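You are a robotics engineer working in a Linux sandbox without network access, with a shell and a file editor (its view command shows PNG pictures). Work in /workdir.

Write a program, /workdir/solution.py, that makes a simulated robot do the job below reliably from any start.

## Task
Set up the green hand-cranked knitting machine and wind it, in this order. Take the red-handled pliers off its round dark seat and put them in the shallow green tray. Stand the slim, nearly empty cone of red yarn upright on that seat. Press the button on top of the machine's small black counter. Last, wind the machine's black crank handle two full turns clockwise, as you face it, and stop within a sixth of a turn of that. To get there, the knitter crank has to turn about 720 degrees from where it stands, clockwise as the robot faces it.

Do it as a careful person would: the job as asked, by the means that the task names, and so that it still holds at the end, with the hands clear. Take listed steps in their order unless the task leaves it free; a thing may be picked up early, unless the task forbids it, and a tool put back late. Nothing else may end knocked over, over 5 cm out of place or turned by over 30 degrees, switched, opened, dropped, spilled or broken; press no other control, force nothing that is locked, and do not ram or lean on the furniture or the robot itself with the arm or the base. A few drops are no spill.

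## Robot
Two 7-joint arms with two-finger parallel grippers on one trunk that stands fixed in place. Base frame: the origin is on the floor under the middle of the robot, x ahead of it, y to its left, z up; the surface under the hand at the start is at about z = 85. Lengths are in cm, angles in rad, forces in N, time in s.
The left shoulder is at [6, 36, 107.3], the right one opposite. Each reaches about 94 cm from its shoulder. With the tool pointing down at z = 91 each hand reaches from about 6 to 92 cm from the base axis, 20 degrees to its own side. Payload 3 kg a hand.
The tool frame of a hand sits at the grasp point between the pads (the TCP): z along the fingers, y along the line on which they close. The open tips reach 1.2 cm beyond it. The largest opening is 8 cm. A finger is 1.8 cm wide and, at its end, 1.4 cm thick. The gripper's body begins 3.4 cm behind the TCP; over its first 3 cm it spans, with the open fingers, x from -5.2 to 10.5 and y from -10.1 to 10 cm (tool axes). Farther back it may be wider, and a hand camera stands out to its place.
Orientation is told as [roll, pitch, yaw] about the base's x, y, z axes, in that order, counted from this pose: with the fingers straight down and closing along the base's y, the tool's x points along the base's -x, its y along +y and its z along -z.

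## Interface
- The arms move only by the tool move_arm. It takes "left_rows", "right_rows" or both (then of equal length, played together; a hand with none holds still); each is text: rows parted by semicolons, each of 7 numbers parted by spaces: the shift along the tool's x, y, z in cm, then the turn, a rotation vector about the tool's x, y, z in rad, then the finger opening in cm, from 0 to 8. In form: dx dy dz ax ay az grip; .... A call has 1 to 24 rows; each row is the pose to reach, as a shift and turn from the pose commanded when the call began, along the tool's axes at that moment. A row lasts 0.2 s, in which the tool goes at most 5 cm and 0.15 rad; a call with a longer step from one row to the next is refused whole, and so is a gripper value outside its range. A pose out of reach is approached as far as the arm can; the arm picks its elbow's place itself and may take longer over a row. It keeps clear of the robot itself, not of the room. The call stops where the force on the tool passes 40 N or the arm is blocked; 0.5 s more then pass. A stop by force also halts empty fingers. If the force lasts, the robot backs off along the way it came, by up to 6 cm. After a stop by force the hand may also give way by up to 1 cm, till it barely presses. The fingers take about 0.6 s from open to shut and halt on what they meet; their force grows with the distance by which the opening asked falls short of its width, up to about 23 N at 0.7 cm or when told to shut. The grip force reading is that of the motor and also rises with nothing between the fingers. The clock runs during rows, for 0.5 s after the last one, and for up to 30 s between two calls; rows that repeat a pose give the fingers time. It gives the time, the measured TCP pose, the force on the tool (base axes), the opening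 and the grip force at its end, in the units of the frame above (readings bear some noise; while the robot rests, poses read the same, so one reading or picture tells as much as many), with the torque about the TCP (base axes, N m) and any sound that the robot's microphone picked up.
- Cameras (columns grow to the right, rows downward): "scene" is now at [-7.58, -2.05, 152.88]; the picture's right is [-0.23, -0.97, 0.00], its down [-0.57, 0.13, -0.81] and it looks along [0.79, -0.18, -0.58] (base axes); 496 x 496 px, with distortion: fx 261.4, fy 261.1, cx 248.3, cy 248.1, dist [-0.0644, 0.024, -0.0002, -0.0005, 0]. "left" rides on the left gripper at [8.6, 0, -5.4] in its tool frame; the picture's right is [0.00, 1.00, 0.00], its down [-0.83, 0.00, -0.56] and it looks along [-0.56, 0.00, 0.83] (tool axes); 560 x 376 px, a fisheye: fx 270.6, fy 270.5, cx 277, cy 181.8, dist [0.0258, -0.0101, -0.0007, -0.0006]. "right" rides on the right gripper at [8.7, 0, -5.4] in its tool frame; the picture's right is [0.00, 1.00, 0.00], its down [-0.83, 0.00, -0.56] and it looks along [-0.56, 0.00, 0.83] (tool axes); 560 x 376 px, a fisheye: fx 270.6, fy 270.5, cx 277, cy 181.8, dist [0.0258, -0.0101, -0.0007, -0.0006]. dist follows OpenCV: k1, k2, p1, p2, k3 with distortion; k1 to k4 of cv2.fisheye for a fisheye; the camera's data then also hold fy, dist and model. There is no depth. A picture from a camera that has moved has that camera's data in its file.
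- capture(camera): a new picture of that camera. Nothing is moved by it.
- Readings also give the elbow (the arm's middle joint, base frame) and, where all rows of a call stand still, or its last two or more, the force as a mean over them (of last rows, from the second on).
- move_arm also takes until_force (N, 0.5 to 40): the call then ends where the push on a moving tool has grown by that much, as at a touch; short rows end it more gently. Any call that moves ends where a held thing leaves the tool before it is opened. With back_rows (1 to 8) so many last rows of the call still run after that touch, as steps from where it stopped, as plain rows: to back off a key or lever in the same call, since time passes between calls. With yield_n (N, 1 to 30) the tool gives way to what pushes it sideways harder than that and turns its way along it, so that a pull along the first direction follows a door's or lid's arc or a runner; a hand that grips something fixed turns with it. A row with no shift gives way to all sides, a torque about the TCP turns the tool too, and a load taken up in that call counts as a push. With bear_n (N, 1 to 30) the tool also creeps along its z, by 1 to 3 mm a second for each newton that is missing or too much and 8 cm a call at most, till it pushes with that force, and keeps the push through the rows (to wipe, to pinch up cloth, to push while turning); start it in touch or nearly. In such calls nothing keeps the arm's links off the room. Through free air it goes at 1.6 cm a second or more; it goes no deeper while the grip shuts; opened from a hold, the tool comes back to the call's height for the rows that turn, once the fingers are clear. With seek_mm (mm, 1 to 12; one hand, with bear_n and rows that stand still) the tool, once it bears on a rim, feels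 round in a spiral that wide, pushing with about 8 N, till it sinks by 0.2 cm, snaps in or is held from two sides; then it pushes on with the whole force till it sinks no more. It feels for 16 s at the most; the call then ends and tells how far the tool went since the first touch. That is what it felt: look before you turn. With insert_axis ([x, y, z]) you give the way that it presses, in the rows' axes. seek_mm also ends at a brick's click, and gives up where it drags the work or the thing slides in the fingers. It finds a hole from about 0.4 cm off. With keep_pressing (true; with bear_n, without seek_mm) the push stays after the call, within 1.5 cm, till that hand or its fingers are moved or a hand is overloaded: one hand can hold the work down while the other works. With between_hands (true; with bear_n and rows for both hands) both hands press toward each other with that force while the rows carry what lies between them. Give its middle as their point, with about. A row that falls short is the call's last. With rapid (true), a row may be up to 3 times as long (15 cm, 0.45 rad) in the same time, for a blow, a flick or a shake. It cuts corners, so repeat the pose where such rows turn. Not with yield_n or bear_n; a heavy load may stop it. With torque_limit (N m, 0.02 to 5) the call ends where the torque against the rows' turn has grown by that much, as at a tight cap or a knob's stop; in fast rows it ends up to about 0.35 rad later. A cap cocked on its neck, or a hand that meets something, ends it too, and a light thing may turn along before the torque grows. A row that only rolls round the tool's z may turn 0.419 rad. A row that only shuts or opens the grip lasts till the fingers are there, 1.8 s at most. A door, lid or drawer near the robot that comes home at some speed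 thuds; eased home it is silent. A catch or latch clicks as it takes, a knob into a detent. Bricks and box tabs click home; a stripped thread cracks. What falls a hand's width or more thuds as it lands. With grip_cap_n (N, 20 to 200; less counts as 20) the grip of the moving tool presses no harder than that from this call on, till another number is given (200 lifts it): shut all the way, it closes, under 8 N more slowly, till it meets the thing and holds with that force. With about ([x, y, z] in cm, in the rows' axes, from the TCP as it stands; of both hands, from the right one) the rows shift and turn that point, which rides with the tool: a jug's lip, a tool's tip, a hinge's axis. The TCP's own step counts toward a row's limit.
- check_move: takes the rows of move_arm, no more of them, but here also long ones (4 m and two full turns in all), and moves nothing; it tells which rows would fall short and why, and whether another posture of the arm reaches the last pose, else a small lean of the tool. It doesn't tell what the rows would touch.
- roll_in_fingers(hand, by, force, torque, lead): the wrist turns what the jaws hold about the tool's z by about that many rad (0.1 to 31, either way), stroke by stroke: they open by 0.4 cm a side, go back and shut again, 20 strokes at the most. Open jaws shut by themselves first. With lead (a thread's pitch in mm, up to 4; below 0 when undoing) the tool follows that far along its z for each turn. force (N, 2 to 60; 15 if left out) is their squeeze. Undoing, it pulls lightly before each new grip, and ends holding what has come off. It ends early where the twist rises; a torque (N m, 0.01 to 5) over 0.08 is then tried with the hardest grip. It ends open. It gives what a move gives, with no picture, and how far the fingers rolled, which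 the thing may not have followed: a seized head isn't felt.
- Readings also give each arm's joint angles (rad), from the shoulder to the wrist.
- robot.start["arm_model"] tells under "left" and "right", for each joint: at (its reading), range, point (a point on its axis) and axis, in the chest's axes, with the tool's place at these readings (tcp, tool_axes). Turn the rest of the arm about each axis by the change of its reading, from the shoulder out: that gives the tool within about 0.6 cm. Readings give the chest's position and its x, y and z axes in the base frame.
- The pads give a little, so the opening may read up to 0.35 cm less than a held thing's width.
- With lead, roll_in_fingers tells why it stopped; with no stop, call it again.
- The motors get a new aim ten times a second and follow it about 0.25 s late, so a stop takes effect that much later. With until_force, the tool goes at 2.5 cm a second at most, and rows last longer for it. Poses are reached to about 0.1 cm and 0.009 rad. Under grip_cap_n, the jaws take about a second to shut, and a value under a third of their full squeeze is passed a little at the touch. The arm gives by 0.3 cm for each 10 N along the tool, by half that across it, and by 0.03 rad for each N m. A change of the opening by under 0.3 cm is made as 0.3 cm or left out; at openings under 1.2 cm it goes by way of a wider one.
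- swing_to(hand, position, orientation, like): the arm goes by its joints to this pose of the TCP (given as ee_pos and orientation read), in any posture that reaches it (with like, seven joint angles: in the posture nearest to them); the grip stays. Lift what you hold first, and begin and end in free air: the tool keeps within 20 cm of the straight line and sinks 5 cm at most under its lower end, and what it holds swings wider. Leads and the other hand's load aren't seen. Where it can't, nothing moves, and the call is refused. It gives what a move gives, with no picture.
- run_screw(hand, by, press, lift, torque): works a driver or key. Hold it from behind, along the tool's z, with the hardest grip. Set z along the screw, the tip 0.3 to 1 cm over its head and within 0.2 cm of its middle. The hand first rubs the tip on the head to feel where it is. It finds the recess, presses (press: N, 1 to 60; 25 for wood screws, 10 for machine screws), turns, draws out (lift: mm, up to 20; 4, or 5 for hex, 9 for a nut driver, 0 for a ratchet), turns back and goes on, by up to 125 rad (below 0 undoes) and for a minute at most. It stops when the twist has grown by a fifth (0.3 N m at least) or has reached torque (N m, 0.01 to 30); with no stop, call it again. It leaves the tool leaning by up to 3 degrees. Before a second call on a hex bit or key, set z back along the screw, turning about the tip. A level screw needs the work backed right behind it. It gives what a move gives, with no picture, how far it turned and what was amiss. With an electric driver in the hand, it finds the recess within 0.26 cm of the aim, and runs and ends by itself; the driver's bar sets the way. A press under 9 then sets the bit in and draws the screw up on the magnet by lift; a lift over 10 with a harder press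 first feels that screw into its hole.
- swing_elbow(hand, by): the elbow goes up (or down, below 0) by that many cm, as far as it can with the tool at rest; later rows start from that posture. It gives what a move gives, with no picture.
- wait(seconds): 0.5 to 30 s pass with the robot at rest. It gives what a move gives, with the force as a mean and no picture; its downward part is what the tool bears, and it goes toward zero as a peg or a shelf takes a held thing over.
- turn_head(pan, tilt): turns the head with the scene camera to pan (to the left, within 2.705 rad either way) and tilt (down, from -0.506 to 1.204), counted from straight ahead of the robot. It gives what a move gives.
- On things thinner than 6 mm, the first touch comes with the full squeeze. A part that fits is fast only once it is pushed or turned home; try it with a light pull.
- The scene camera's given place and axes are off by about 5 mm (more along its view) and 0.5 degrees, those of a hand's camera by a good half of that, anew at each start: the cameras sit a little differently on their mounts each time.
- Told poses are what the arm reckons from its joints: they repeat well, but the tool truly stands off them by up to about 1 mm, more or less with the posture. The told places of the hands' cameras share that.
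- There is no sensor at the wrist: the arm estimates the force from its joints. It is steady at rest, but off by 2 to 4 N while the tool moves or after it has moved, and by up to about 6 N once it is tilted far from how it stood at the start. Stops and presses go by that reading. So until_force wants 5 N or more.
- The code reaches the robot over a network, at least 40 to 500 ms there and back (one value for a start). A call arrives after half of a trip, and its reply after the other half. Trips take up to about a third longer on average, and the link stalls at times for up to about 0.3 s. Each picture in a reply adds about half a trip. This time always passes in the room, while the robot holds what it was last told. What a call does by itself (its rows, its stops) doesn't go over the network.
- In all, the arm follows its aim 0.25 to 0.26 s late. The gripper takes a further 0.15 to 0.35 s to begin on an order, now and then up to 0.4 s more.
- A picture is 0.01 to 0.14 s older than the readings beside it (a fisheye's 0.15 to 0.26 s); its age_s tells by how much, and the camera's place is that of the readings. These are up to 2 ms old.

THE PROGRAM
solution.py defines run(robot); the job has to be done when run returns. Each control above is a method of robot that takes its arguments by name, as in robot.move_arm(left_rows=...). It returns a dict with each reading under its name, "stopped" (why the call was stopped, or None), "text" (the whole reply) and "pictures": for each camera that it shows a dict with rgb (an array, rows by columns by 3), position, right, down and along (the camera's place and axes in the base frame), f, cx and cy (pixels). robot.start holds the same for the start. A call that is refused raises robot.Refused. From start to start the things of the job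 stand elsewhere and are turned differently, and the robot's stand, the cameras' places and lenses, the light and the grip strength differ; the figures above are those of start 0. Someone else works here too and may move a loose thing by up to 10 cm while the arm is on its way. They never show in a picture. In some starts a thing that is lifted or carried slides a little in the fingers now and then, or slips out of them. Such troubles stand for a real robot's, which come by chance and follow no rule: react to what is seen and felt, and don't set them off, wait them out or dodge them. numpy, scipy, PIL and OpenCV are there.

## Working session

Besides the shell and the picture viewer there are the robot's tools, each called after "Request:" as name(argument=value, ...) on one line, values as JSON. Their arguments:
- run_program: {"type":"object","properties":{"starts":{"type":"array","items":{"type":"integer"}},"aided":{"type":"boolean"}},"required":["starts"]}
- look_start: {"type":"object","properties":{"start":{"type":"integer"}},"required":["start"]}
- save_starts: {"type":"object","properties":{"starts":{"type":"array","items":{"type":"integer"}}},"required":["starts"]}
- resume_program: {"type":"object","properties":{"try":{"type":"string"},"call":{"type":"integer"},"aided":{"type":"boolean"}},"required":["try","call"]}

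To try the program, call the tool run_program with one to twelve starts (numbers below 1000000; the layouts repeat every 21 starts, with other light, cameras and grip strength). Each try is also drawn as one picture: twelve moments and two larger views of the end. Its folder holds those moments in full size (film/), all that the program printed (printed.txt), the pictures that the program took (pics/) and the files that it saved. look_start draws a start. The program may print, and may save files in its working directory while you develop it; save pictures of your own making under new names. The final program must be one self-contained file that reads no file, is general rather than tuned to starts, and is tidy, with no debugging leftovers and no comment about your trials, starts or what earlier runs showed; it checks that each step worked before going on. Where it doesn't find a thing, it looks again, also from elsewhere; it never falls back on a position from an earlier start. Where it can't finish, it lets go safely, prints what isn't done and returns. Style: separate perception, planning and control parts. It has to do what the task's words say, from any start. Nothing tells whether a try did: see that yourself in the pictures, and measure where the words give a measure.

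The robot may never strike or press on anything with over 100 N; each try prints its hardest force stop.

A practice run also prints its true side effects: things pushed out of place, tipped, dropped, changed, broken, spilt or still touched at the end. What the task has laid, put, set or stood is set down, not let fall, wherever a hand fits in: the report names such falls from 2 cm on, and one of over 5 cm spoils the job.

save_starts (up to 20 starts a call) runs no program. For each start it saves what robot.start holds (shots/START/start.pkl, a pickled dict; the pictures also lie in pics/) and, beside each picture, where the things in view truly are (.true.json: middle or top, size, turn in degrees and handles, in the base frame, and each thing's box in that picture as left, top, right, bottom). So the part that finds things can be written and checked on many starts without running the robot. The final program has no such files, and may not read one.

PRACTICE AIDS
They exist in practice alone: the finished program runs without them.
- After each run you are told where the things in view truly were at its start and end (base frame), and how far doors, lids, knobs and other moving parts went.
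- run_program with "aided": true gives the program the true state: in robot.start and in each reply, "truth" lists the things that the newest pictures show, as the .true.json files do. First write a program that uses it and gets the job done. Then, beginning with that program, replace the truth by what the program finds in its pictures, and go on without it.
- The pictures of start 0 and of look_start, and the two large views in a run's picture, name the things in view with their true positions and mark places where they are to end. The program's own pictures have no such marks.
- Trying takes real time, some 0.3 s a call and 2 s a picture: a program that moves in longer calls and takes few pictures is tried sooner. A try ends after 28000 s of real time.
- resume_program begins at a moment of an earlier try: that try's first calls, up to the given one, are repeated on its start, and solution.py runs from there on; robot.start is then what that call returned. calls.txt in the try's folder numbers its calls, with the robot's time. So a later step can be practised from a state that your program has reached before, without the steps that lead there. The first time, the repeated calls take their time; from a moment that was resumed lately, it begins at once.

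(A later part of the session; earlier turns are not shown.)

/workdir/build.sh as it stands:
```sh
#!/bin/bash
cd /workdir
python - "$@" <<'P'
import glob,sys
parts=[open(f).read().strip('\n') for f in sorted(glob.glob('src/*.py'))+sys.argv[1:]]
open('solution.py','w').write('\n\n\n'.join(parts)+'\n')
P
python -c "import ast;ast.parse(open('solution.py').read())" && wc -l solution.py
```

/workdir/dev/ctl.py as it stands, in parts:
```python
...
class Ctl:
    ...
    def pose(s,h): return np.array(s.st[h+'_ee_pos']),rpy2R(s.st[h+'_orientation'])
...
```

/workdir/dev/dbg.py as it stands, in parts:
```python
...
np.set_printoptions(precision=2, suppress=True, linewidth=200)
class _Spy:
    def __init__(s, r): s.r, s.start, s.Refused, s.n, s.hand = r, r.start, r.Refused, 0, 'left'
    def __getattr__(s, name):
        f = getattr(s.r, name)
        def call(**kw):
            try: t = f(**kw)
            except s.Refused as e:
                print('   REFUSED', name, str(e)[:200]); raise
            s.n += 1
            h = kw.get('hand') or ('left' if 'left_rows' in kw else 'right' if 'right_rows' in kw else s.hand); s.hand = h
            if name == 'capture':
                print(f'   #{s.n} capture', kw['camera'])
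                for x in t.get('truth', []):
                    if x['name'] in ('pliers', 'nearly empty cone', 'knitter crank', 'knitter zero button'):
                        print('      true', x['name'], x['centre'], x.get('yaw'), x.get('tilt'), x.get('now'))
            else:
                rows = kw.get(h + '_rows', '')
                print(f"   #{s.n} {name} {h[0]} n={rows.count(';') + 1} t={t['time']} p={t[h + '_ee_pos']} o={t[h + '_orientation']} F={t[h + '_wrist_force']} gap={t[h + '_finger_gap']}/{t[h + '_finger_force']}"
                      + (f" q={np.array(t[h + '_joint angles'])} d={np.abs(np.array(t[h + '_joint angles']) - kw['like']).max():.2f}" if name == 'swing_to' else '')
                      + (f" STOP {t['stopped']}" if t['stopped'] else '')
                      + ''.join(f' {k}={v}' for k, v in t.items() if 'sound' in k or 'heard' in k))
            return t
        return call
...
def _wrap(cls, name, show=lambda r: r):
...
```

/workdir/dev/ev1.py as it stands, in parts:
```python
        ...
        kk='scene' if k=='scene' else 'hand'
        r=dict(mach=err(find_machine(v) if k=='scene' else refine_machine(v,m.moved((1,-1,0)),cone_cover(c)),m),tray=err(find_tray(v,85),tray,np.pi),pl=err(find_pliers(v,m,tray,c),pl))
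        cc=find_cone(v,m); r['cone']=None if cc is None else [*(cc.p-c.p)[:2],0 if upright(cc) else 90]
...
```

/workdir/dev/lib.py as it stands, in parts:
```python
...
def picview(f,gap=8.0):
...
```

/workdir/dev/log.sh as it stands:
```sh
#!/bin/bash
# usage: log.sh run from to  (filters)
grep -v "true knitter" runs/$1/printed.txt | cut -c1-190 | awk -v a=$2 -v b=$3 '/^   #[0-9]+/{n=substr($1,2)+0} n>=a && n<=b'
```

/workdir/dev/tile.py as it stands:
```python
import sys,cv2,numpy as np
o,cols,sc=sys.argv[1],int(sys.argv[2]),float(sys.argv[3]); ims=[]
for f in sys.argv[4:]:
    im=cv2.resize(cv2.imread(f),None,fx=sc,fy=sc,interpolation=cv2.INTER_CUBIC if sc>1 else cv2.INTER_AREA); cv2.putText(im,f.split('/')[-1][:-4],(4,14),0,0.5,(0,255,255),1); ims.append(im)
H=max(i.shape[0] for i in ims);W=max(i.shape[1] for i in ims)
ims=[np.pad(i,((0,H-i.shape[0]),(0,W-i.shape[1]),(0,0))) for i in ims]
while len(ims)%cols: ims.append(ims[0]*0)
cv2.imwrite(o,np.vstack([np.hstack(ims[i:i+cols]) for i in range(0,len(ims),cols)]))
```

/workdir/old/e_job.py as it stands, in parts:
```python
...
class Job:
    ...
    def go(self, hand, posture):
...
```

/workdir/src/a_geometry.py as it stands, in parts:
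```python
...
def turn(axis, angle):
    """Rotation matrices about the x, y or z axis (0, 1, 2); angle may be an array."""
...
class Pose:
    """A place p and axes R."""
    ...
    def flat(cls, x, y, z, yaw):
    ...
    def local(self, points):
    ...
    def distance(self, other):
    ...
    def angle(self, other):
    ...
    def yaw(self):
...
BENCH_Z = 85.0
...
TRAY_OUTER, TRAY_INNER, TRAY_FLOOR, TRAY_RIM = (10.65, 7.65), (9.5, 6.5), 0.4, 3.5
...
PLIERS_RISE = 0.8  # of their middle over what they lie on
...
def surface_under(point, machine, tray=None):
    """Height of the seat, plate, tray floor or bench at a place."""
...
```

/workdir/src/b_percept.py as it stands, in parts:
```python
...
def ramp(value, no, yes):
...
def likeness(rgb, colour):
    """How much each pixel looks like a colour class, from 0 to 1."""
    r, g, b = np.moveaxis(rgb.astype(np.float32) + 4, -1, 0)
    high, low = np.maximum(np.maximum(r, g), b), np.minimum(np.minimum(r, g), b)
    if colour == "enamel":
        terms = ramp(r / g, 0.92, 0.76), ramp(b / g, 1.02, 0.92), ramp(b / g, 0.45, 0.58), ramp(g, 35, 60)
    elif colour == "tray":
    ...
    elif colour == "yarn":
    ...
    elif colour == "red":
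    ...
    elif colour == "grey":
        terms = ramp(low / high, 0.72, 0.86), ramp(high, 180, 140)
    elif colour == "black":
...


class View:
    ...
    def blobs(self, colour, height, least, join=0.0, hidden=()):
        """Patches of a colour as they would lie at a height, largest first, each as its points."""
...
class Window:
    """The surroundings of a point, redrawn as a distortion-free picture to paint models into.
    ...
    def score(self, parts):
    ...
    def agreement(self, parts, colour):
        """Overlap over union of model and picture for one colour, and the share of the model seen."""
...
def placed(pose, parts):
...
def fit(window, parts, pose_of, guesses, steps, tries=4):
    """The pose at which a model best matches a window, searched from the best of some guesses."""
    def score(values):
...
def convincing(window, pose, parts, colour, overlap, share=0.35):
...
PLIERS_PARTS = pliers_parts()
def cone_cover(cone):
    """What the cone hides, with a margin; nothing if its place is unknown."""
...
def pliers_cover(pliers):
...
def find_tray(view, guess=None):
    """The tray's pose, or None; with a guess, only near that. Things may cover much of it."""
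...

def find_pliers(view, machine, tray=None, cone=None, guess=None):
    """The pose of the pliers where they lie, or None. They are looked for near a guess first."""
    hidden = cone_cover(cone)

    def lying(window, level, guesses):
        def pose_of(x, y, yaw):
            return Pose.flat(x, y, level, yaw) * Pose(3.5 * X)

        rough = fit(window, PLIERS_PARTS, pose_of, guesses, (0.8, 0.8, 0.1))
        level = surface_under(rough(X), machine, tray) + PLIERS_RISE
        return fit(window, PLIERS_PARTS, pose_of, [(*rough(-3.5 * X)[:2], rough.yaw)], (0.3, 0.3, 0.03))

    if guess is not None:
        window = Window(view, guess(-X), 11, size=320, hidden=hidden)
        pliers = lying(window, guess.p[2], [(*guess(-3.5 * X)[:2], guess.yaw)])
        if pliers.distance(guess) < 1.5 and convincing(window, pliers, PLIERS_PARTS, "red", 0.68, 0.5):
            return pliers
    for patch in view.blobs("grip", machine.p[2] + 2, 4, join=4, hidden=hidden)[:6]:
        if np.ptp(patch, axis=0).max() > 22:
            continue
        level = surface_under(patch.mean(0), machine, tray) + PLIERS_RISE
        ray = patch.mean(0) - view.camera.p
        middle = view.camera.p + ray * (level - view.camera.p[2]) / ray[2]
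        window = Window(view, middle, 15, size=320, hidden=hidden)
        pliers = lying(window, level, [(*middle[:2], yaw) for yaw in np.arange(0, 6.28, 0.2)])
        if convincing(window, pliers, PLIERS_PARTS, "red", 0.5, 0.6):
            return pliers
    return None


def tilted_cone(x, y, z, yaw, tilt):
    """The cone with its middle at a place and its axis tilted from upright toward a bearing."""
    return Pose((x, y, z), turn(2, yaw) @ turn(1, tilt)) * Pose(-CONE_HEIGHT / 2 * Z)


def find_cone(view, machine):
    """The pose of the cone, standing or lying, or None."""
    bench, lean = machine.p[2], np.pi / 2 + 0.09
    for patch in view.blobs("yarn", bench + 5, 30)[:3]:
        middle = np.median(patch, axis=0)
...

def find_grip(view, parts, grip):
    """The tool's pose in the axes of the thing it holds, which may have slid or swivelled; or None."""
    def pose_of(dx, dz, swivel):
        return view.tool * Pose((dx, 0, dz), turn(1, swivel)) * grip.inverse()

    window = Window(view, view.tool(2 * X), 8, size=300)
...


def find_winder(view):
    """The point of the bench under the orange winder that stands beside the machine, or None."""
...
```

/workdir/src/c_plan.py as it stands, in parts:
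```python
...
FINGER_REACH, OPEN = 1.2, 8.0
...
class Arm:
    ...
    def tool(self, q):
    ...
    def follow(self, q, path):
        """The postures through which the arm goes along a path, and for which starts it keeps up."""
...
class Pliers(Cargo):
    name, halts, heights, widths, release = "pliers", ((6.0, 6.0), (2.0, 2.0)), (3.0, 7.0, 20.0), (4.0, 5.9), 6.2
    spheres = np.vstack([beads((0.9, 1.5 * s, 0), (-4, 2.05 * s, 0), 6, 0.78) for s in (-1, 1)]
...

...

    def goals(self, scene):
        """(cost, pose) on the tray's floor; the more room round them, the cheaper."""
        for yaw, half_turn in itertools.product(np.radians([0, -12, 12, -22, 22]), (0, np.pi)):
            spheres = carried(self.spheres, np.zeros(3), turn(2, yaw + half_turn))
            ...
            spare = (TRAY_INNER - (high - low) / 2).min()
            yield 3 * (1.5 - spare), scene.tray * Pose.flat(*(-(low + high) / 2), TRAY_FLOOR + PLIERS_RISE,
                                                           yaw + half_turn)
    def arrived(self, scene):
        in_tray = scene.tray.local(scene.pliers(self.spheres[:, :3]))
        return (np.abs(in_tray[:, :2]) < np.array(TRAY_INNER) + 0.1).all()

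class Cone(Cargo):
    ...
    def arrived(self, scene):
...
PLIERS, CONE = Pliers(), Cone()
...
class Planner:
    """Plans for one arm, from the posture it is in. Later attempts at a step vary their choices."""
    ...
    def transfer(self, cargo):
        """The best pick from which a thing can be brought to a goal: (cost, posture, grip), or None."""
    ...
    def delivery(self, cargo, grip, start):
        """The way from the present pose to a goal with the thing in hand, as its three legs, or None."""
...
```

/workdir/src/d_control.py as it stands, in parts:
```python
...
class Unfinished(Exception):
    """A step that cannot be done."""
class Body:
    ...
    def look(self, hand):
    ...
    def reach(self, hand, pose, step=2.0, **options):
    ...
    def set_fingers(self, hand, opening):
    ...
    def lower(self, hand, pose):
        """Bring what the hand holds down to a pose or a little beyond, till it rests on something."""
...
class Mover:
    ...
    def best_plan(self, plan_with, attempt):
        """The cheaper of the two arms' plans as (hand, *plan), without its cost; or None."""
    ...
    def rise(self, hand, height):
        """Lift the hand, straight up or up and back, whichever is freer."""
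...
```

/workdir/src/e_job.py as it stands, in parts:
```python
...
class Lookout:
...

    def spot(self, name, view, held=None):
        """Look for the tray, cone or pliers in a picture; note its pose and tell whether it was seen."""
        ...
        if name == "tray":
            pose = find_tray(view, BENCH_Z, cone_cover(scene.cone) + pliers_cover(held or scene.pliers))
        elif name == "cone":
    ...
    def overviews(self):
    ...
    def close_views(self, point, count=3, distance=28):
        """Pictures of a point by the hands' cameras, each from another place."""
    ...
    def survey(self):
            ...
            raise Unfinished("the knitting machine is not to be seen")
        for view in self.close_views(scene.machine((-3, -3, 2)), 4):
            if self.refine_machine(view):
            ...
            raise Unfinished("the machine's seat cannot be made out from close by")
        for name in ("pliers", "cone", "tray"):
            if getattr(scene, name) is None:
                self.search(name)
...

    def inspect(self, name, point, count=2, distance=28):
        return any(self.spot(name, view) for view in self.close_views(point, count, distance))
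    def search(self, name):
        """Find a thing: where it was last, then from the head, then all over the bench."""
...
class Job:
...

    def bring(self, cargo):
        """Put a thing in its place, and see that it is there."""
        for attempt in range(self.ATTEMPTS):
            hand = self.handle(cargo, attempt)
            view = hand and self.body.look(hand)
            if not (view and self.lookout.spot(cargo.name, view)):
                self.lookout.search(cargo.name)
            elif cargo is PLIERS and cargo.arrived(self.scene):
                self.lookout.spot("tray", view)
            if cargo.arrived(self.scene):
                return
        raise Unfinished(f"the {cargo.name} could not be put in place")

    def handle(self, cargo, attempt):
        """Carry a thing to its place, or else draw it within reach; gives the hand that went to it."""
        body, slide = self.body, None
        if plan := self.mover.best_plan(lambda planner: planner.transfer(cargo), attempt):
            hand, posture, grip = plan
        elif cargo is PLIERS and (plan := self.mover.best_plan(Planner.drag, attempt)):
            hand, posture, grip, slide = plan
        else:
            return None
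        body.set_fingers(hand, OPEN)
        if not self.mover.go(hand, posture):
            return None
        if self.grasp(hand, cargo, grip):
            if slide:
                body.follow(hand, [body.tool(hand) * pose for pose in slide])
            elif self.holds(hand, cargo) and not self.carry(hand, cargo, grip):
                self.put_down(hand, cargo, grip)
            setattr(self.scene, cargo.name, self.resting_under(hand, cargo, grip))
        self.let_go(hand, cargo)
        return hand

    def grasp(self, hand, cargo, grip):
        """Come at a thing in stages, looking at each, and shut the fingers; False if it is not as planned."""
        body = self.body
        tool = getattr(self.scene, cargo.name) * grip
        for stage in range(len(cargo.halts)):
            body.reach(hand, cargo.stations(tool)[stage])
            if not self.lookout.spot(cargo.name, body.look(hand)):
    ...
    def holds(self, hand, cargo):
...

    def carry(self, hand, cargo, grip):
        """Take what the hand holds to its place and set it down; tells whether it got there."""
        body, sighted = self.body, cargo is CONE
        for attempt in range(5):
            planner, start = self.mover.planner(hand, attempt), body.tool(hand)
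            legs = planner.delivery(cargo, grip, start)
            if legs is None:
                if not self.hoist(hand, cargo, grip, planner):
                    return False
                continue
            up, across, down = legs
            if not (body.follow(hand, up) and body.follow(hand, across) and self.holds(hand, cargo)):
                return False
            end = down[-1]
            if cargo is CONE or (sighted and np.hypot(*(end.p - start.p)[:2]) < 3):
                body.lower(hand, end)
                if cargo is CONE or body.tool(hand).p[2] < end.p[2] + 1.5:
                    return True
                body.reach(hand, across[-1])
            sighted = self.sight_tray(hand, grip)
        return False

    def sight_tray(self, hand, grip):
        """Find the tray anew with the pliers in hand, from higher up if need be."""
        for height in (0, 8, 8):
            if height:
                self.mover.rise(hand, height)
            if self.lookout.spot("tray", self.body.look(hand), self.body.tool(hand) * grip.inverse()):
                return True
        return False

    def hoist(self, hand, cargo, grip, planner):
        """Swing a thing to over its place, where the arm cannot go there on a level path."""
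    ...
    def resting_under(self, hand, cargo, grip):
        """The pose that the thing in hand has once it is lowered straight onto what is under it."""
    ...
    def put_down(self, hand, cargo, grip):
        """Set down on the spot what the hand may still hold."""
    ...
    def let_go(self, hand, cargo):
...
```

```bash
cd /workdir && python dev/tile.py dev/c1.png 3 0.9 runs/008_start18/pics/043_left.png runs/008_start4/pics/040_right.png runs/008_start19/pics/036_right.png; python - <<'P'
import cv2,numpy as np
for f,pts in (('runs/008_start18/pics/043_left.png',[(280,120),(270,160),(280,200),(500,150),(60,150)]),('runs/008_start4/pics/040_right.png',[(60,150),(100,100),(120,200),(480,120)])):
    im=cv2.imread(f)[:,:,::-1]
    print([tuple(int(c) for c in im[y-2:y+3,x-2:x+3].mean((0,1))) for x,y in pts])
P
```

```text
[(202, 200, 201), (120, 118, 115), (139, 137, 137), (213, 185, 151), (218, 191, 159)]
[(230, 218, 183), (227, 217, 185), (224, 212, 177), (45, 52, 56)]
```

View /workdir/dev/c1.png

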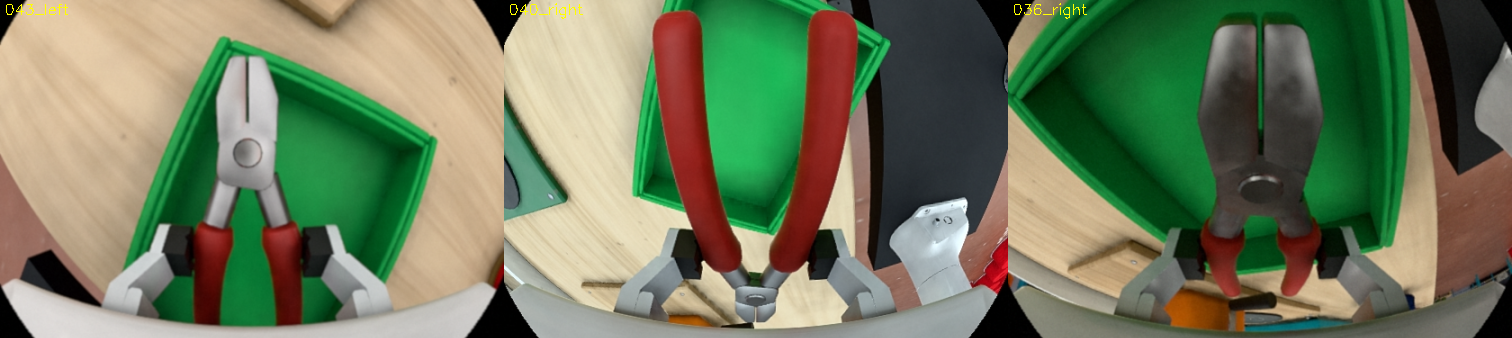

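```bash
cd /workdir && python - <<'P'
s=open('src/b_percept.py').read()
s=s.replace("terms = ramp(low / high, 0.72, 0.86), ramp(high, 180, 140)","terms = (ramp(low / high - high / 770, 0.56, 0.66),)")
open('src/b_percept.py','w').write(s)
P
python dev/tr1.py | awk '{print}' | grep -E "^(18|4) |None"; sed -i 's/find_tray(v,85)/find_tray(v)/' dev/ev1.py; python dev/ev1.py
```

```text
4 008_scene.png camz 152 (array([ 0.46, -0.49]), np.float64(0.2)) [0.95 1.  ] 0.10s
4 038_right.png camz 97 (array([ 1.64, -0.62]), np.float64(-0.1)) [0.97 0.51] 0.11s
4 040_right.png camz 105 (array([ 0.32, -0.44]), np.float64(0.5)) [0.97 0.49] 0.11s
4 042_right.png camz 113 (array([ 0.18, -0.18]), np.float64(-0.8)) [0.97 0.62] 0.11s
4 087_right.png camz 104 (array([ 0.31, -0.33]), np.float64(-1.9)) [0.96 0.72] 0.11s
18 007_scene.png camz 152 (array([0.56, 0.96]), np.float64(0.3)) [0.98 1.  ] 0.10s
18 043_left.png camz 101 (array([0.13, 0.01]), np.float64(-0.7)) [0.96 0.49] 0.12s
18 045_left.png camz 109 (array([-0.04, -0.14]), np.float64(0.4)) [0.98 0.41] 0.11s
18 047_left.png camz 117 (array([-0.06, -0.02]), np.float64(1.4)) [0.96 0.42] 0.12s
18 091_left.png camz 107 (array([-1.56,  0.17]), np.float64(1.4)) [0.97 0.79] 0.11s
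1 scene mach [2.95 0.6  0.32]
1 scene pl [2.68 1.04 1.44]
1 right tray [ 0.17  1.34 -0.61]
1 right pl [ 0.77  1.08 -0.64]
2 right tray [  3.3    3.29 -89.61]
('scene', 'mach') 21 / 21 med [0.77 0.5  0.14] p90 [2.1  0.97 0.68]
('scene', 'tray') 21 / 21 med [0.25 0.48 0.22] p90 [1.15 1.15 0.81]
('scene', 'pl') 19 / 21 med [ 0.33  0.59 -0.92] p90 [1.92 1.22 5.5 ]
('scene', 'cone') 21 / 21 med [0.61 0.32 0.  ] p90 [1.41 1.11 0.  ]
('scene', 'btn') 11 / 21 med [-0.17  0.3   0.  ] p90 [1.   0.91 0.  ]
('scene', 'crank') 21 / 21 med [0.   0.   2.79] p90 [0.   0.   8.16]
('hand', 'mach') 42 / 42 med [ 0.16  0.   -0.11] p90 [0.6 0.5 0.5]
('hand', 'tray') 27 / 42 med [0.17 0.11 0.01] p90 [0.58 0.55 0.99]
('hand', 'pl') 32 / 42 med [-0.02 -0.06 -0.65] p90 [0.57 0.56 3.63]
('hand', 'cone') 30 / 42 med [0.21 0.01 0.  ] p90 [0.68 0.6  0.  ]
('hand', 'btn') 35 / 42 med [-0.03 -0.05  0.  ] p90 [0.44 0.61 0.  ]
('hand', 'crank') 38 / 42 med [ 0.    0.   -0.25] p90 [0.  0.  4.9]
20.130061149597168
```

```bash
cd /workdir && cat > dev/pp1.py <<'P'
exec(open('/workdir/dev/lib.py').read())
import re,os
TR={1:(72.5,31.8,-87,91,10),3:(73,48.8,-179,96,25),4:(34.5,-7.5,52,76,-15),16:(53.8,26.9,96,86,-5),18:(49.5,27,-161,86,0),19:(35.1,15.7,-105,76,-15),20:(59.5,14.9,-4,86,0),7:(45.4,2,103,81,-20)}
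for s,(x,y,yw,mx,my) in TR.items():
    d=f'/workdir/runs/008_start{s}'; pics=[f for f in sorted(glob.glob(d+'/pics/*.png')) if '/000_' not in f]
    blocks=re.split(r'   #\d+ capture',open(d+'/printed.txt').read())[1:]
    n=0; m=Pose((mx,my,85)); tray=Pose.flat(x,y,85,np.radians(yw))
    for f,b in zip(pics,blocks):
        b=b.split('   #')[0]
        if 'spot pliers' not in b or 'scene' in f: continue
        n+=1
        if n>12: break
        tr=re.search(r'true pliers \[(.*?)\] (\S+) (\S+)',b); c=np.array(eval(tr[1])); tp=Pose.flat(*c,np.radians(float(tr[2])))*Pose([0,.75,0])
        v=picview(f); lvl=surface_under(tp(X),m,tray)+PLIERS_RISE
        w=Window(v,tp.p,12,size=320)
        fl=fit(w,PLIERS_PARTS,lambda x,y,yaw:Pose.flat(x,y,lvl,yaw),[(*tp.p[:2],tp.yaw)],(.6,.6,.05))
        ti=fit(w,PLIERS_PARTS,lambda x,y,yaw,p:Pose((x,y,lvl+7.4*abs(p)),turn(2,yaw)@turn(1,p)),[(*fl.p[:2],fl.yaw,p) for p in (-.25,-.15,.15,.25)],(.6,.6,.04,.05))
        a,bb=(w.score(placed(p,PLIERS_PARTS)) for p in (fl,ti))
        print(s,os.path.basename(f),'true tilt',tr[3],'camz %.0f'%v.camera.p[2],'flat',tp.local(fl.p),'tilt',tp.local(ti.p),'pitch %.0f'%np.degrees(-np.arcsin(ti.R[2,0])),'%.0f %.2f'%(a,bb/a),np.array([w.agreement(placed(p,PLIERS_PARTS),'red')[0] for p in (fl,ti)]))
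P
python dev/pp1.py
```

```text
1 011_left.png true tilt 1 camz 114 flat [-0.08  0.08 -0.  ] tilt [-0.08  0.08 -0.  ] pitch 0 5298 1.00 [0.9 0.9]
1 017_left.png true tilt 1 camz 109 flat [-0.08 -0.03 -0.  ] tilt [-0.08 -0.03  0.28] pitch -2 4498 1.00 [0.88 0.88]
1 019_left.png true tilt 1 camz 102 flat [-0.06 -0.07 -0.  ] tilt [-0.06 -0.07 -0.  ] pitch 0 1840 1.00 [0.87 0.87]
1 028_left.png true tilt 1 camz 109 flat [-0.  -0.1 -0. ] tilt [-0.  -0.1 -0. ] pitch 0 4722 1.00 [0.9 0.9]
1 032_left.png true tilt 1 camz 109 flat [-0.12 -0.04 -0.  ] tilt [-0.12 -0.04 -0.  ] pitch 0 4365 1.00 [0.9 0.9]
1 034_left.png true tilt 1 camz 101 flat [ 0.12 -0.12 -0.  ] tilt [ 0.12 -0.12 -0.  ] pitch 0 1633 1.00 [0.9 0.9]
1 090_left.png true tilt 1 camz 107 flat [-0.   -0.07  0.  ] tilt [-0.   -0.07  0.  ] pitch 0 2625 1.00 [0.71 0.71]
3 012_left.png true tilt 1 camz 114 flat [ 0.07  0.24 -0.  ] tilt [0.06 0.24 0.06] pitch -0 6065 1.00 [0.91 0.91]
3 016_left.png true tilt 1 camz 109 flat [ 0.19  0.19 -0.  ] tilt [0.19 0.26 0.37] pitch -3 5005 1.01 [0.9  0.91]
3 018_left.png true tilt 1 camz 102 flat [ 0.15  0.22 -0.  ] tilt [ 0.15  0.22 -0.  ] pitch 0 2735 1.00 [0.9 0.9]
3 027_left.png true tilt 1 camz 109 flat [ 0.2   0.06 -0.  ] tilt [0.23 0.08 0.62] pitch -5 4934 1.02 [0.9  0.91]
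3 033_left.png true tilt 1 camz 109 flat [ 0.24  0.06 -0.  ] tilt [0.24 0.06 0.09] pitch 1 4882 1.00 [0.92 0.93]
3 035_left.png true tilt 1 camz 101 flat [ 0.2   0.02 -0.  ] tilt [0.2  0.02 0.12] pitch -1 1822 1.01 [0.91 0.92]
3 088_left.png true tilt 12 camz 109 flat [-0.07  0.08 -1.4 ] tilt [-0.03  0.08 -0.38] pitch 8 2736 1.20 [0.63 0.77]
3 092_left.png true tilt 12 camz 116 flat [-0.19  0.01 -1.4 ] tilt [-0.15  0.04 -0.47] pitch 7 3738 1.04 [0.7  0.75]
3 095_left.png true tilt 12 camz 116 flat [-0.17  0.04 -1.4 ] tilt [-0.17  0.06 -0.56] pitch 7 3766 1.04 [0.7  0.74]
3 097_left.png true tilt 12 camz 116 flat [-0.19  0.01 -1.4 ] tilt [-0.11  0.04 -0.6 ] pitch 6 3735 1.04 [0.7  0.74]
3 100_left.png true tilt 12 camz 116 flat [-0.19  0.01 -1.4 ] tilt [-0.13  0.04 -0.63] pitch 6 3771 1.05 [0.7  0.75]
3 102_left.png true tilt 12 camz 116 flat [-0.19  0.01 -1.4 ] tilt [-0.15  0.04 -0.6 ] pitch 6 3759 1.04 [0.7  0.74]
4 014_left.png true tilt 1 camz 114 flat [-0.05 -0.13 -0.  ] tilt [-0.05 -0.13  0.01] pitch 0 5876 1.00 [0.93 0.93]
4 028_right.png true tilt 1 camz 106 flat [ 0.41  0.2  -0.  ] tilt [ 0.41  0.2  -0.  ] pitch 0 4228 1.00 [0.91 0.91]
4 031_right.png true tilt 1 camz 98 flat [ 0.49  0.2  -0.  ] tilt [ 0.49  0.2  -0.  ] pitch 0 2429 1.00 [0.86 0.86]
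4 087_right.png true tilt 1 camz 104 flat [0.61 0.2  0.  ] tilt [0.61 0.2  0.  ] pitch -0 2541 1.00 [0.75 0.75]
16 012_left.png true tilt 1 camz 114 flat [-0.15 -0.19 -0.  ] tilt [-0.15 -0.19 -0.  ] pitch 0 5700 1.00 [0.89 0.89]
16 017_left.png true tilt 1 camz 109 flat [-0.28  0.15 -0.  ] tilt [-0.28  0.13  0.42] pitch -3 4832 1.02 [0.88 0.9 ]
16 020_left.png true tilt 1 camz 102 flat [-0.45  0.15 -0.  ] tilt [-0.45  0.15  0.2 ] pitch -2 1831 1.01 [0.85 0.86]
16 028_left.png true tilt 1 camz 109 flat [-0.36  0.28 -0.  ] tilt [-0.36  0.28  0.5 ] pitch -4 4798 1.02 [0.87 0.88]
16 035_left.png true tilt 1 camz 109 flat [-0.18  0.19 -0.  ] tilt [-0.18  0.19  0.32] pitch 3 4791 1.03 [0.89 0.93]
16 037_left.png true tilt 1 camz 101 flat [-0.16  0.06 -0.  ] tilt [-0.14  0.07  0.18] pitch 1 1989 1.04 [0.87 0.91]
16 086_left.png true tilt 16 camz 110 flat [-0.09  0.31 -2.  ] tilt [-0.39  0.26  0.24] pitch 17 2127 1.72 [0.55 0.83]
16 090_left.png true tilt 16 camz 106 flat [ 0.34  0.27 -2.  ] tilt [-0.47  0.27  0.2 ] pitch 17 1396 2.31 [0.49 0.85]
16 092_left.png true tilt 16 camz 98 flat [ 1.23  0.04 -2.  ] tilt [-0.45  0.19  0.17] pitch 17 104 32.51 [0.3  0.86]
16 094_left.png true tilt 16 camz 110 flat [-0.47  0.19 -2.  ] tilt [-0.36  0.18  0.24] pitch 17 2020 1.85 [0.52 0.83]
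16 098_left.png true tilt 16 camz 106 flat [ 0.38  0.27 -2.  ] tilt [-0.44  0.3   0.15] pitch 17 1339 2.33 [0.49 0.84]
16 100_left.png true tilt 16 camz 98 flat [-0.12 -0.55 -2.  ] tilt [-0.4   0.11  0.22] pitch 17 -246 -14.21 [0.25 0.86]
18 010_left.png true tilt 1 camz 114 flat [ 0.27  0.22 -0.  ] tilt [ 0.27  0.22 -0.  ] pitch 0 5644 1.00 [0.9 0.9]
18 016_left.png true tilt 1 camz 109 flat [ 0.26  0.03 -0.  ] tilt [0.24 0.05 0.09] pitch 1 4923 1.01 [0.92 0.93]
18 019_left.png true tilt 1 camz 102 flat [ 0.26  0.03 -0.  ] tilt [0.26 0.03 0.01] pitch 0 2951 1.00 [0.93 0.93]
18 028_left.png true tilt 1 camz 109 flat [ 0.32 -0.1  -0.  ] tilt [ 0.32 -0.1  -0.  ] pitch 0 4965 1.00 [0.92 0.92]
18 034_left.png true tilt 1 camz 109 flat [ 0.29 -0.02 -0.  ] tilt [ 0.29 -0.02  0.18] pitch -1 4780 1.00 [0.9  0.91]
18 036_left.png true tilt 1 camz 102 flat [ 0.29 -0.07 -0.  ] tilt [ 0.19 -0.08  0.05] pitch -0 1772 1.01 [0.87 0.87]
18 091_left.png true tilt 1 camz 107 flat [0.13 0.01 0.  ] tilt [0.17 0.01 0.  ] pitch 0 3187 1.00 [0.72 0.73]
19 014_left.png true tilt 1 camz 114 flat [-0.04  0.12 -0.  ] tilt [-0.06  0.12  0.13] pitch -1 5041 1.00 [0.88 0.88]
19 026_right.png true tilt 1 camz 104 flat [-0.19 -0.01 -0.  ] tilt [-0.17 -0.01  0.54] pitch -4 3318 1.03 [0.84 0.85]
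19 028_right.png true tilt 1 camz 96 flat [-0.39 -0.07 -0.  ] tilt [-0.39 -0.07  0.1 ] pitch -1 685 1.02 [0.77 0.77]
19 046_right.png true tilt 10 camz 103 flat [-1.12 -0.   -1.3 ] tilt [-1.12 -0.   -0.98] pitch -3 1673 1.02 [0.64 0.65]
20 011_left.png true tilt 1 camz 114 flat [-0.2   0.04 -0.  ] tilt [-0.2   0.04  0.02] pitch -0 4801 1.00 [0.9 0.9]
20 017_left.png true tilt 1 camz 109 flat [-0.15  0.22 -0.  ] tilt [-0.15  0.22  0.02] pitch -0 5091 1.00 [0.92 0.92]
20 019_left.png true tilt 1 camz 102 flat [-0.09  0.23 -0.  ] tilt [-0.13  0.23 -0.  ] pitch 0 2728 1.00 [0.91 0.91]
20 023_left.png true tilt 1 camz 110 flat [-0.07  0.22 -0.  ] tilt [-0.07  0.22  0.07] pitch -1 5153 1.00 [0.92 0.93]
20 029_left.png true tilt 1 camz 109 flat [-0.03  0.17 -0.  ] tilt [-0.02  0.15  0.54] pitch -4 4610 1.01 [0.91 0.91]
20 032_left.png true tilt 1 camz 102 flat [-0.28  0.22 -0.  ] tilt [-0.28  0.22  0.01] pitch 0 1900 1.00 [0.85 0.85]
20 041_left.png true tilt 3 camz 109 flat [ 0.14  0.23 -0.  ] tilt [0.14 0.23 0.02] pitch -0 4180 1.00 [0.85 0.85]
20 045_left.png true tilt 3 camz 104 flat [ 0.18 -0.19 -0.  ] tilt [ 0.14 -0.21  0.14] pitch -1 3952 1.01 [0.88 0.89]
20 047_left.png true tilt 3 camz 96 flat [ 0.17 -0.14 -0.  ] tilt [ 0.17 -0.14 -0.  ] pitch 0 2683 1.00 [0.87 0.87]
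20 102_left.png true tilt 1 camz 103 flat [-0.06 -0.2   0.  ] tilt [-0.06 -0.2   0.01] pitch 0 2898 1.00 [0.78 0.78]
7 015_right.png true tilt 1 camz 114 flat [-0.44 -0.19 -0.  ] tilt [-0.44 -0.19 -0.  ] pitch 0 5497 1.00 [0.92 0.92]
7 022_right.png true tilt 1 camz 106 flat [-0.32  0.43 -0.  ] tilt [-0.32  0.43  0.38] pitch -3 3906 1.01 [0.87 0.87]
7 024_right.png true tilt 1 camz 98 flat [-0.39  0.34 -0.  ] tilt [-0.39  0.34 -0.  ] pitch 0 1740 1.00 [0.81 0.81]
7 042_right.png true tilt 1 camz 104 flat [-0.53  0.45  0.  ] tilt [-0.53  0.45  0.  ] pitch 0 2860 1.00 [0.73 0.73]
```

```bash
cd /workdir && python - <<'P'
s=open('src/b_percept.py').read()
old=s[s.index('def find_pliers'):s.index('def tilted_cone')]
new='''def find_pliers(view, machine, tray=None, cone=None, guess=None):
    """The pose of the pliers where they lie, or None. They are looked for near a guess first."""
    hidden = cone_cover(cone)
    if guess is not None:
        window = Window(view, guess(-X), 11, size=320, hidden=hidden)
        pliers = fit_pliers(window, machine, tray, [(*guess(-3.5 * X)[:2], guess.yaw)])
        if pliers.distance(guess) < 1.5 and convincing(window, pliers, PLIERS_PARTS, "red", 0.66, 0.5):
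            return pliers
    for patch in view.blobs("grip", machine.p[2] + 2, 4, join=4, hidden=hidden)[:6]:
        if np.ptp(patch, axis=0).max() > 22:
            continue
        level = surface_under(patch.mean(0), machine, tray) + PLIERS_RISE
        ray = patch.mean(0) - view.camera.p
        middle = view.camera.p + ray * (level - view.camera.p[2]) / ray[2]
        window = Window(view, middle, 15, size=320, hidden=hidden)
        pliers = fit_pliers(window, machine, tray, [(*middle[:2], yaw) for yaw in np.arange(0, 6.28, 0.2)])
        if convincing(window, pliers, PLIERS_PARTS, "red", 0.5, 0.6):
            return pliers
    return None


def fit_pliers(window, machine, tray, guesses):
    """Pliers that lie flat, or with one end propped up. A guess is the handles' middle and the yaw."""
    level = surface_under((*guesses[0][:2], 0), machine, tray) + PLIERS_RISE

    def pose_of(x, y, yaw, pitch=0.0):
        handles = Pose.flat(x, y, level + 7.4 * abs(pitch), yaw)
        return handles * Pose(3.5 * X, turn(1, pitch))

    rough = fit(window, PLIERS_PARTS, pose_of, guesses, (0.8, 0.8, 0.1))
    level, start = surface_under(rough(X), machine, tray) + PLIERS_RISE, (*rough(-3.5 * X)[:2], rough.yaw)
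    flat = fit(window, PLIERS_PARTS, pose_of, [start], (0.3, 0.3, 0.03))
    propped = fit(window, PLIERS_PARTS, pose_of, [(*start, pitch) for pitch in (-0.25, -0.15, 0.15, 0.25)],
                  (0.6, 0.6, 0.04, 0.05))
    scores = [window.score(placed(pose, PLIERS_PARTS)) for pose in (flat, propped)]
    return propped if abs(propped.R[2, 0]) > 0.09 and scores[1] > scores[0] + 0.035 * abs(scores[0]) else flat


'''
s=s.replace(old,new)
i=s.index('\n\n\n\ndef find_grip'); j=s.index('def find_winder')
open('old/find_grip.py','w').write(s[i:j])
s=s[:i]+'\n\n'+s[j:]
open('src/b_percept.py','w').write(s)

s=open('src/c_plan.py').read()
s=s.replace("((6.0, 6.0), (2.0, 2.0)), (3.0, 7.0, 20.0)","((6.0, 6.0), (2.0, 2.0)), (5.0, 9.0, 20.0)")
s=s.replace("np.radians([0, -12, 12, -22, 22])","np.radians([0, -18, 18, -27, 27])").replace("yield 3 * (1.5 - spare),","yield 4 * (1.3 - spare),")
s=s.replace("        return (np.abs(in_tray[:, :2]) < np.array(TRAY_INNER) + 0.1).all()","        return (np.abs(in_tray[:, :2]) < np.array(TRAY_INNER) + 0.1).all() and abs(scene.pliers.R[2, 0]) < 0.05")
open('src/c_plan.py','w').write(s)

s=open('src/e_job.py').read()
s=s.replace('''    def spot(self, name, view, held=None):''','''    def spot(self, name, view):''')
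s=s.replace("pose = find_tray(view, BENCH_Z, cone_cover(scene.cone) + pliers_cover(held or scene.pliers))","pose = scene.tray and find_tray(view, scene.tray) or find_tray(view)")
s=s.replace('''        for view in self.close_views(scene.machine((-3, -3, 2)), 4):''','''        self.search("tray")
        for view in self.close_views(scene.machine((-3, -3, 2)), 4):''')
s=s.replace('''        for name in ("pliers", "cone", "tray"):
            if getattr''','''        for name in ("pliers", "cone"):
            if getattr''')
s=s.replace('''    def inspect(self, name''','''    def tray_unmoved(self, view):
        """Whether a picture, even of a part of the tray only, agrees with its noted pose."""
        noted = self.scene.tray
        tray = find_tray(view, noted)
        return tray is not None and tray.distance(noted) < 2.0 and tray.angle(noted) < 0.12

    def inspect(self, name''')
old=s[s.index('    def bring('):s.index('    def grasp(')]
new='''    def bring(self, cargo):
        """Put a thing in its place, and see that it is there."""
        lookout = self.lookout
        for attempt in range(self.ATTEMPTS):
            hand, landed = self.handle(cargo, attempt)
            view = hand and self.body.look(hand)
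            if not (view and lookout.spot(cargo.name, view)) or landed != cargo.arrived(self.scene):
                if cargo is PLIERS and self.scene.pliers.distance(self.scene.tray) < 15:
                    lookout.search("tray")
                lookout.search(cargo.name)
            elif landed and cargo is PLIERS and not lookout.tray_unmoved(view):
                lookout.search("tray")
            if cargo.arrived(self.scene):
                return
        raise Unfinished(f"the {cargo.name} could not be put in place")

    def handle(self, cargo, attempt):
        """Carry a thing to its place, or else draw it within reach.

        Gives the hand that went to it, and whether the thing was set down as planned.
        """
        body, slide, landed = self.body, None, False
        if plan := self.mover.best_plan(lambda planner: planner.transfer(cargo), attempt):
            hand, posture, grip = plan
        elif cargo is PLIERS and (plan := self.mover.best_plan(Planner.drag, attempt)):
            hand, posture, grip, slide = plan
        else:
            return None, False
        body.set_fingers(hand, OPEN)
        if not self.mover.go(hand, posture):
            return None, False
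        if self.grasp(hand, cargo, grip):
            if slide:
                body.follow(hand, [body.tool(hand) * pose for pose in slide])
            elif self.holds(hand, cargo) and not (landed := self.carry(hand, cargo, grip)):
                self.put_down(hand, cargo, grip)
            setattr(self.scene, cargo.name, self.resting_under(hand, cargo, grip))
        self.let_go(hand, cargo)
        return hand, landed

'''
s=s.replace(old,new)
old=s[s.index('    def carry('):s.index('    def hoist(')]
new='''    def carry(self, hand, cargo, grip):
        """Take what the hand holds to its place and set it down; tells whether it got there."""
        body, rim_landings = self.body, 0
        for attempt in range(5):
            planner = self.mover.planner(hand, attempt)
            legs = planner.delivery(cargo, grip, body.tool(hand))
            if legs is None:
                if not self.hoist(hand, cargo, grip, planner):
                    return False
                continue
            up, across, down = legs
            if not (body.follow(hand, up) and body.follow(hand, across) and self.holds(hand, cargo)):
                return False
            if cargo is CONE or self.lookout.tray_unmoved(body.look(hand)):
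                body.lower(hand, down[-1])
                if cargo is CONE or body.tool(hand).p[2] < down[-1].p[2] + 0.9:
                    return True
                rim_landings += 1
            if rim_landings > 1 or not self.holds(hand, cargo):
                return False
            self.sight_tray(hand)
        return False

    def sight_tray(self, hand):
        """Find the tray anew from higher up, with the pliers in hand."""
        for height in (17, 25):
            self.mover.rise(hand, BENCH_Z + height - self.body.tool(hand).p[2])
            if self.lookout.spot("tray", self.body.look(hand)):
                return
        any(self.lookout.spot("tray", view) for view in self.lookout.overviews())

'''
s=s.replace(old,new)
open('src/e_job.py','w').write(s)

s=open('dev/dbg.py').read()
s=s.replace("class _Spy:","""import builtins as _b
_log = open('log.txt', 'w'); _notes = []
def print(*a):
    _b.print(*a, file=_log, flush=True)
    t = ' '.join(map(str, a))
    if t.startswith('Stopped') or 'REFUSED' in t: _b.print(t[:200])
    elif 'STOP' in t and 'as much as was asked' not in t: _b.print(t.split()[0], t[t.index('STOP'):][:110])
    elif t.split()[0] in ('grasp', 'carry', 'hoist', 'put_down', 'search', 'rise') and not t.startswith('search tray -> None'): _b.print(t.split('(')[0].replace('-> None', ''), end='| ')
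class _Spy:""")
s=s.replace("if x['name'] in ('pliers', 'nearly empty cone', 'knitter crank', 'knitter zero button'):\n                        print('      true', x['name'], x['centre'], x.get('yaw'), x.get('tilt'), x.get('now'))",
"if x['name'] in ('pliers', 'nearly empty cone', 'passed sample tray') and 'centre' in x and s.last.get(x['name']) != (v := (x['centre'], x.get('yaw'), x.get('tilt'))):\n                        s.last[x['name']] = v; print('      true', x['name'], *v)")
s=s.replace("s.n, s.hand = r, r.start, r.Refused, 0, 'left'","s.n, s.hand, s.last = r, r.start, r.Refused, 0, 'left', {}")
s+="_wrap(Lookout, 'tray_unmoved', lambda s, r: r)\n"
open('dev/dbg.py','w').write(s)
P
sed -i 's/printed.txt/log.txt/' dev/log.sh; ./build.sh dev/dbg.py; python dev/ev1.py | tail -12; timeout 500 python dev/pl1.py 2>&1 | cut -c1-200
```

```text
1688 solution.py
('scene', 'tray') 21 / 21 med [0.25 0.48 0.22] p90 [1.15 1.15 0.81]
('scene', 'pl') 20 / 21 med [-0.11  0.56 -2.71] p90 [2.39 1.16 7.99]
('scene', 'cone') 21 / 21 med [0.61 0.32 0.  ] p90 [1.41 1.11 0.  ]
('scene', 'btn') 11 / 21 med [-0.17  0.3   0.  ] p90 [1.   0.91 0.  ]
('scene', 'crank') 21 / 21 med [0.   0.   2.79] p90 [0.   0.   8.16]
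('hand', 'mach') 42 / 42 med [ 0.16  0.   -0.11] p90 [0.6 0.5 0.5]
('hand', 'tray') 27 / 42 med [0.17 0.11 0.01] p90 [0.58 0.55 0.99]
('hand', 'pl') 32 / 42 med [-0.16 -0.06 -1.02] p90 [0.95 1.06 5.8 ]
('hand', 'cone') 30 / 42 med [0.21 0.01 0.  ] p90 [0.68 0.6  0.  ]
('hand', 'btn') 35 / 42 med [-0.03 -0.05  0.  ] p90 [0.44 0.61 0.  ]
('hand', 'crank') 38 / 42 med [ 0.    0.   -0.25] p90 [0.  0.  4.9]
25.19635796546936
0 l: PL 4.0 tilt 30 hd 19 side 0 (0.4s) | CONE 2.8 tilt 83 hd -90 side 0 (0.5s) | CR 2.7 0.35 -0.2 (0.7s)
0 r: PL 4.6 tilt 30 hd 19 side 0 (0.4s) | CONE 2.3 tilt 83 hd -67 side 0 (2.0s) | CR 2.6 0.35 -0.2 (0.5s)
1 l: DRAG 2.8 x6.2 tilt 35 hd 11 side 3 (0.4s) | CONE 2.3 tilt 83 hd -113 side 0 (0.7s) | CR 1.5 0.35 0 (0.2s)
1 r: PL none (1.1s) | CONE none (0.9s) | CR 1.9 0.35 -0.2 (0.5s)
2 l: PL 2.3 tilt 6 hd -63 side -0 (0.7s) | CONE 1.7 tilt 83 hd -90 side 0 (0.8s) | CR 1.4 0.35 0 (0.2s)
2 r: PL none (0.6s) | CONE none (0.7s) | CR 1.4 0.35 0 (0.1s)
3 l: DRAG 5.9 x6.3 tilt 47 hd -44 side -3 (0.6s) | CONE 2.5 tilt 83 hd -113 side 0 (0.7s) | CR 1.5 0.35 0 (0.2s)
3 r: PL none (0.8s) | CONE none (0.8s) | CR 1.5 0.35 0 (0.2s)
4 l: DRAG 3.7 x6.2 tilt 25 hd -77 side 0 (0.3s) | CONE 2.9 tilt 83 hd -90 side 0 (0.4s) | CR none (0.4s)
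4 r: PL 2.8 tilt 0 hd 0 side 0 (0.8s) | CONE 2.1 tilt 83 hd -113 side 0 (4.0s) | CR 5.4 0.2 0.4 (0.5s)
5 l: DRAG 4.7 x5.6 tilt 35 hd -83 side 0 (0.4s) | CONE 2.1 tilt 83 hd -113 side 0 (0.7s) | CR none (0.8s)
5 r: PL 5.8 tilt 13 hd 35 side -4 (0.4s) | CONE 2.3 tilt 83 hd -45 side 0 (0.6s) | CR 3.6 0.35 -0.2 (0.5s)
6 l: PL 3.5 tilt 12 hd -75 side -0 (0.6s) | CONE 1.9 tilt 83 hd -90 side 0 (0.6s) | CR 1.8 0.2 0 (0.4s)
6 r: PL 5.6 tilt 8 hd 15 side 8 (0.5s) | CONE 2.5 tilt 83 hd -45 side 0 (0.5s) | CR 2.7 0.35 -0.2 (0.5s)
7 l: DRAG 6.1 x-7.0 tilt 51 hd -71 side -6 (0.8s) | CONE 4.8 tilt 83 hd -90 side 0 (0.6s) | CR none (0.4s)
7 r: PL 3.3 tilt 0 hd 0 side 0 (0.7s) | CONE 2.2 tilt 83 hd -90 side 0 (0.7s) | CR 3.3 0.2 0.2 (0.6s)
8 l: DRAG 3.1 x-6.9 tilt 35 hd -79 side 0 (0.3s) | CONE 5.3 tilt 83 hd -113 side 0 (0.7s) | CR none (0.4s)
8 r: PL 2.7 tilt 0 hd 0 side 0 (0.9s) | CONE 1.9 tilt 83 hd -45 side 0 (1.3s) | CR 3.3 0.2 0.2 (0.7s)
9 l: PL 4.2 tilt 4 hd -19 side 4 (0.7s) | CONE 1.8 tilt 83 hd -135 side 0 (1.0s) | CR 1.5 0.35 0 (0.2s)
9 r: DRAG 5.4 x-4.1 tilt 35 hd 57 side 3 (1.1s) | CONE 4.1 tilt 63 hd 112 side 0 (1.6s) | CR 2.4 0.35 -0.2 (0.4s)
10 l: PL 3.7 tilt 13 hd -72 side 4 (0.6s) | CONE 1.9 tilt 83 hd -113 side 0 (0.7s) | CR 1.7 0.2 0 (0.4s)
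10 r: DRAG 5.2 x4.4 tilt 25 hd 52 side -3 (1.2s) | CONE 2.3 tilt 83 hd -23 side 0 (0.7s) | CR 1.9 0.35 -0.2 (0.4s)
11 l: PL 3.7 tilt 8 hd -0 side 8 (0.5s) | CONE 1.7 tilt 83 hd -90 side 0 (0.7s) | CR 1.4 0.35 0 (0.2s)
11 r: PL none (0.8s) | CONE none (0.6s) | CR 1.4 0.35 0 (0.2s)
12 l: PL 4.0 tilt 12 hd -15 side -0 (0.6s) | CONE 2.0 tilt 83 hd -113 side 0 (0.7s) | CR 1.8 0.2 0 (0.4s)
12 r: PL 4.5 tilt 12 hd -15 side -0 (0.6s) | CONE 2.6 tilt 83 hd -67 side 0 (0.6s) | CR 2.7 0.35 -0.2 (0.5s)
13 l: PL 2.8 tilt 12 hd -88 side 0 (0.7s) | CONE 1.9 tilt 83 hd -113 side 0 (0.7s) | CR 1.7 0.2 0 (0.4s)
13 r: PL none (1.3s) | CONE 2.4 tilt 83 hd -23 side 0 (0.7s) | CR 1.9 0.35 -0.2 (0.5s)
14 l: PL 4.3 tilt 8 hd -27 side 8 (0.3s) | CONE 2.0 tilt 83 hd -113 side 0 (0.7s) | CR 1.8 0.2 0 (0.4s)
14 r: PL 5.5 tilt 14 hd 30 side -8 (0.5s) | CONE 2.6 tilt 83 hd -67 side 0 (0.6s) | CR 2.7 0.35 -0.2 (0.5s)
15 l: PL 3.1 tilt 13 hd -72 side 4 (0.5s) | CONE 2.2 tilt 83 hd -90 side 0 (0.6s) | CR 1.7 0.2 0 (0.4s)
15 r: DRAG 5.3 x4.2 tilt 35 hd 70 side 0 (0.5s) | CONE 2.2 tilt 83 hd -45 side 0 (0.7s) | CR 1.9 0.35 -0.2 (0.4s)
16 l: DRAG 3.8 x6.3 tilt 35 hd -63 side 0 (0.3s) | CONE 2.3 tilt 83 hd -113 side 0 (0.6s) | CR none (0.6s)
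16 r: DRAG 5.3 x-0.6 tilt 26 hd 59 side 6 (1.1s) | CONE 2.4 tilt 83 hd -45 side 0 (1.0s) | CR 3.6 0.35 -0.2 (0.5s)
17 l: PL 3.2 tilt 6 hd -14 side -0 (0.8s) | CONE 1.8 tilt 83 hd -113 side 0 (0.8s) | CR 1.5 0.35 0 (0.2s)
17 r: PL 6.7 tilt 30 hd -14 side 0 (0.6s) | CONE 2.3 tilt 83 hd -45 side 0 (0.8s) | CR 2.4 0.35 -0.2 (0.4s)
18 l: DRAG 6.0 x-7.0 tilt 51 hd -75 side -6 (0.6s) | CONE 2.1 tilt 83 hd -113 side 0 (0.8s) | CR 2.7 0.35 -0.2 (0.7s)
18 r: PL none (1.2s) | CONE 2.6 tilt 83 hd -45 side 0 (0.9s) | CR 2.6 0.35 -0.2 (0.5s)
19 l: PL 5.6 tilt 36 hd 4 side 4 (0.2s) | CONE 2.8 tilt 83 hd -90 side 0 (0.4s) | CR none (0.4s)
19 r: PL 3.2 tilt 12 hd 9 side -0 (0.9s) | CONE 1.9 tilt 83 hd -90 side 0 (0.7s) | CR 5.5 0.2 0.4 (0.5s)
20 l: DRAG 3.8 x5.6 tilt 35 hd -63 side -6 (0.4s) | CONE 2.4 tilt 83 hd -90 side 0 (0.6s) | CR 2.7 0.35 -0.2 (0.7s)
20 r: DRAG 5.6 x5.8 tilt 26 hd -32 side -6 (1.5s) | CONE 2.6 tilt 83 hd -45 side 0 (0.5s) | CR 2.6 0.35 -0.2 (0.5s)
```

```bash
cd /workdir && python - <<'P'
s=open('src/b_percept.py').read()
s=s.replace('''    propped = fit(window, PLIERS_PARTS, pose_of, [(*start, pitch)''','''    step = np.ptp([surface_under(flat(end * X), machine) for end in (-9.5, 9.5)])
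    if flat.distance(window.camera) > 34 or (step < 1 and (tray is None or flat.distance(tray) > 19)):
        return flat
    propped = fit(window, PLIERS_PARTS, pose_of, [(*start, pitch)''')
open('src/b_percept.py','w').write(s)
P
python dev/ev1.py | grep pl; ./build.sh dev/dbg.py
```

```text
1 scene pl [2.68 1.04 1.44]
1 right pl [ 0.77  1.08 -0.64]
('scene', 'pl') 19 / 21 med [ 0.33  0.59 -0.92] p90 [1.92 1.22 5.5 ]
('hand', 'pl') 32 / 42 med [-0.02 -0.06 -0.65] p90 [0.57 0.56 3.63]
1691 solution.py
```

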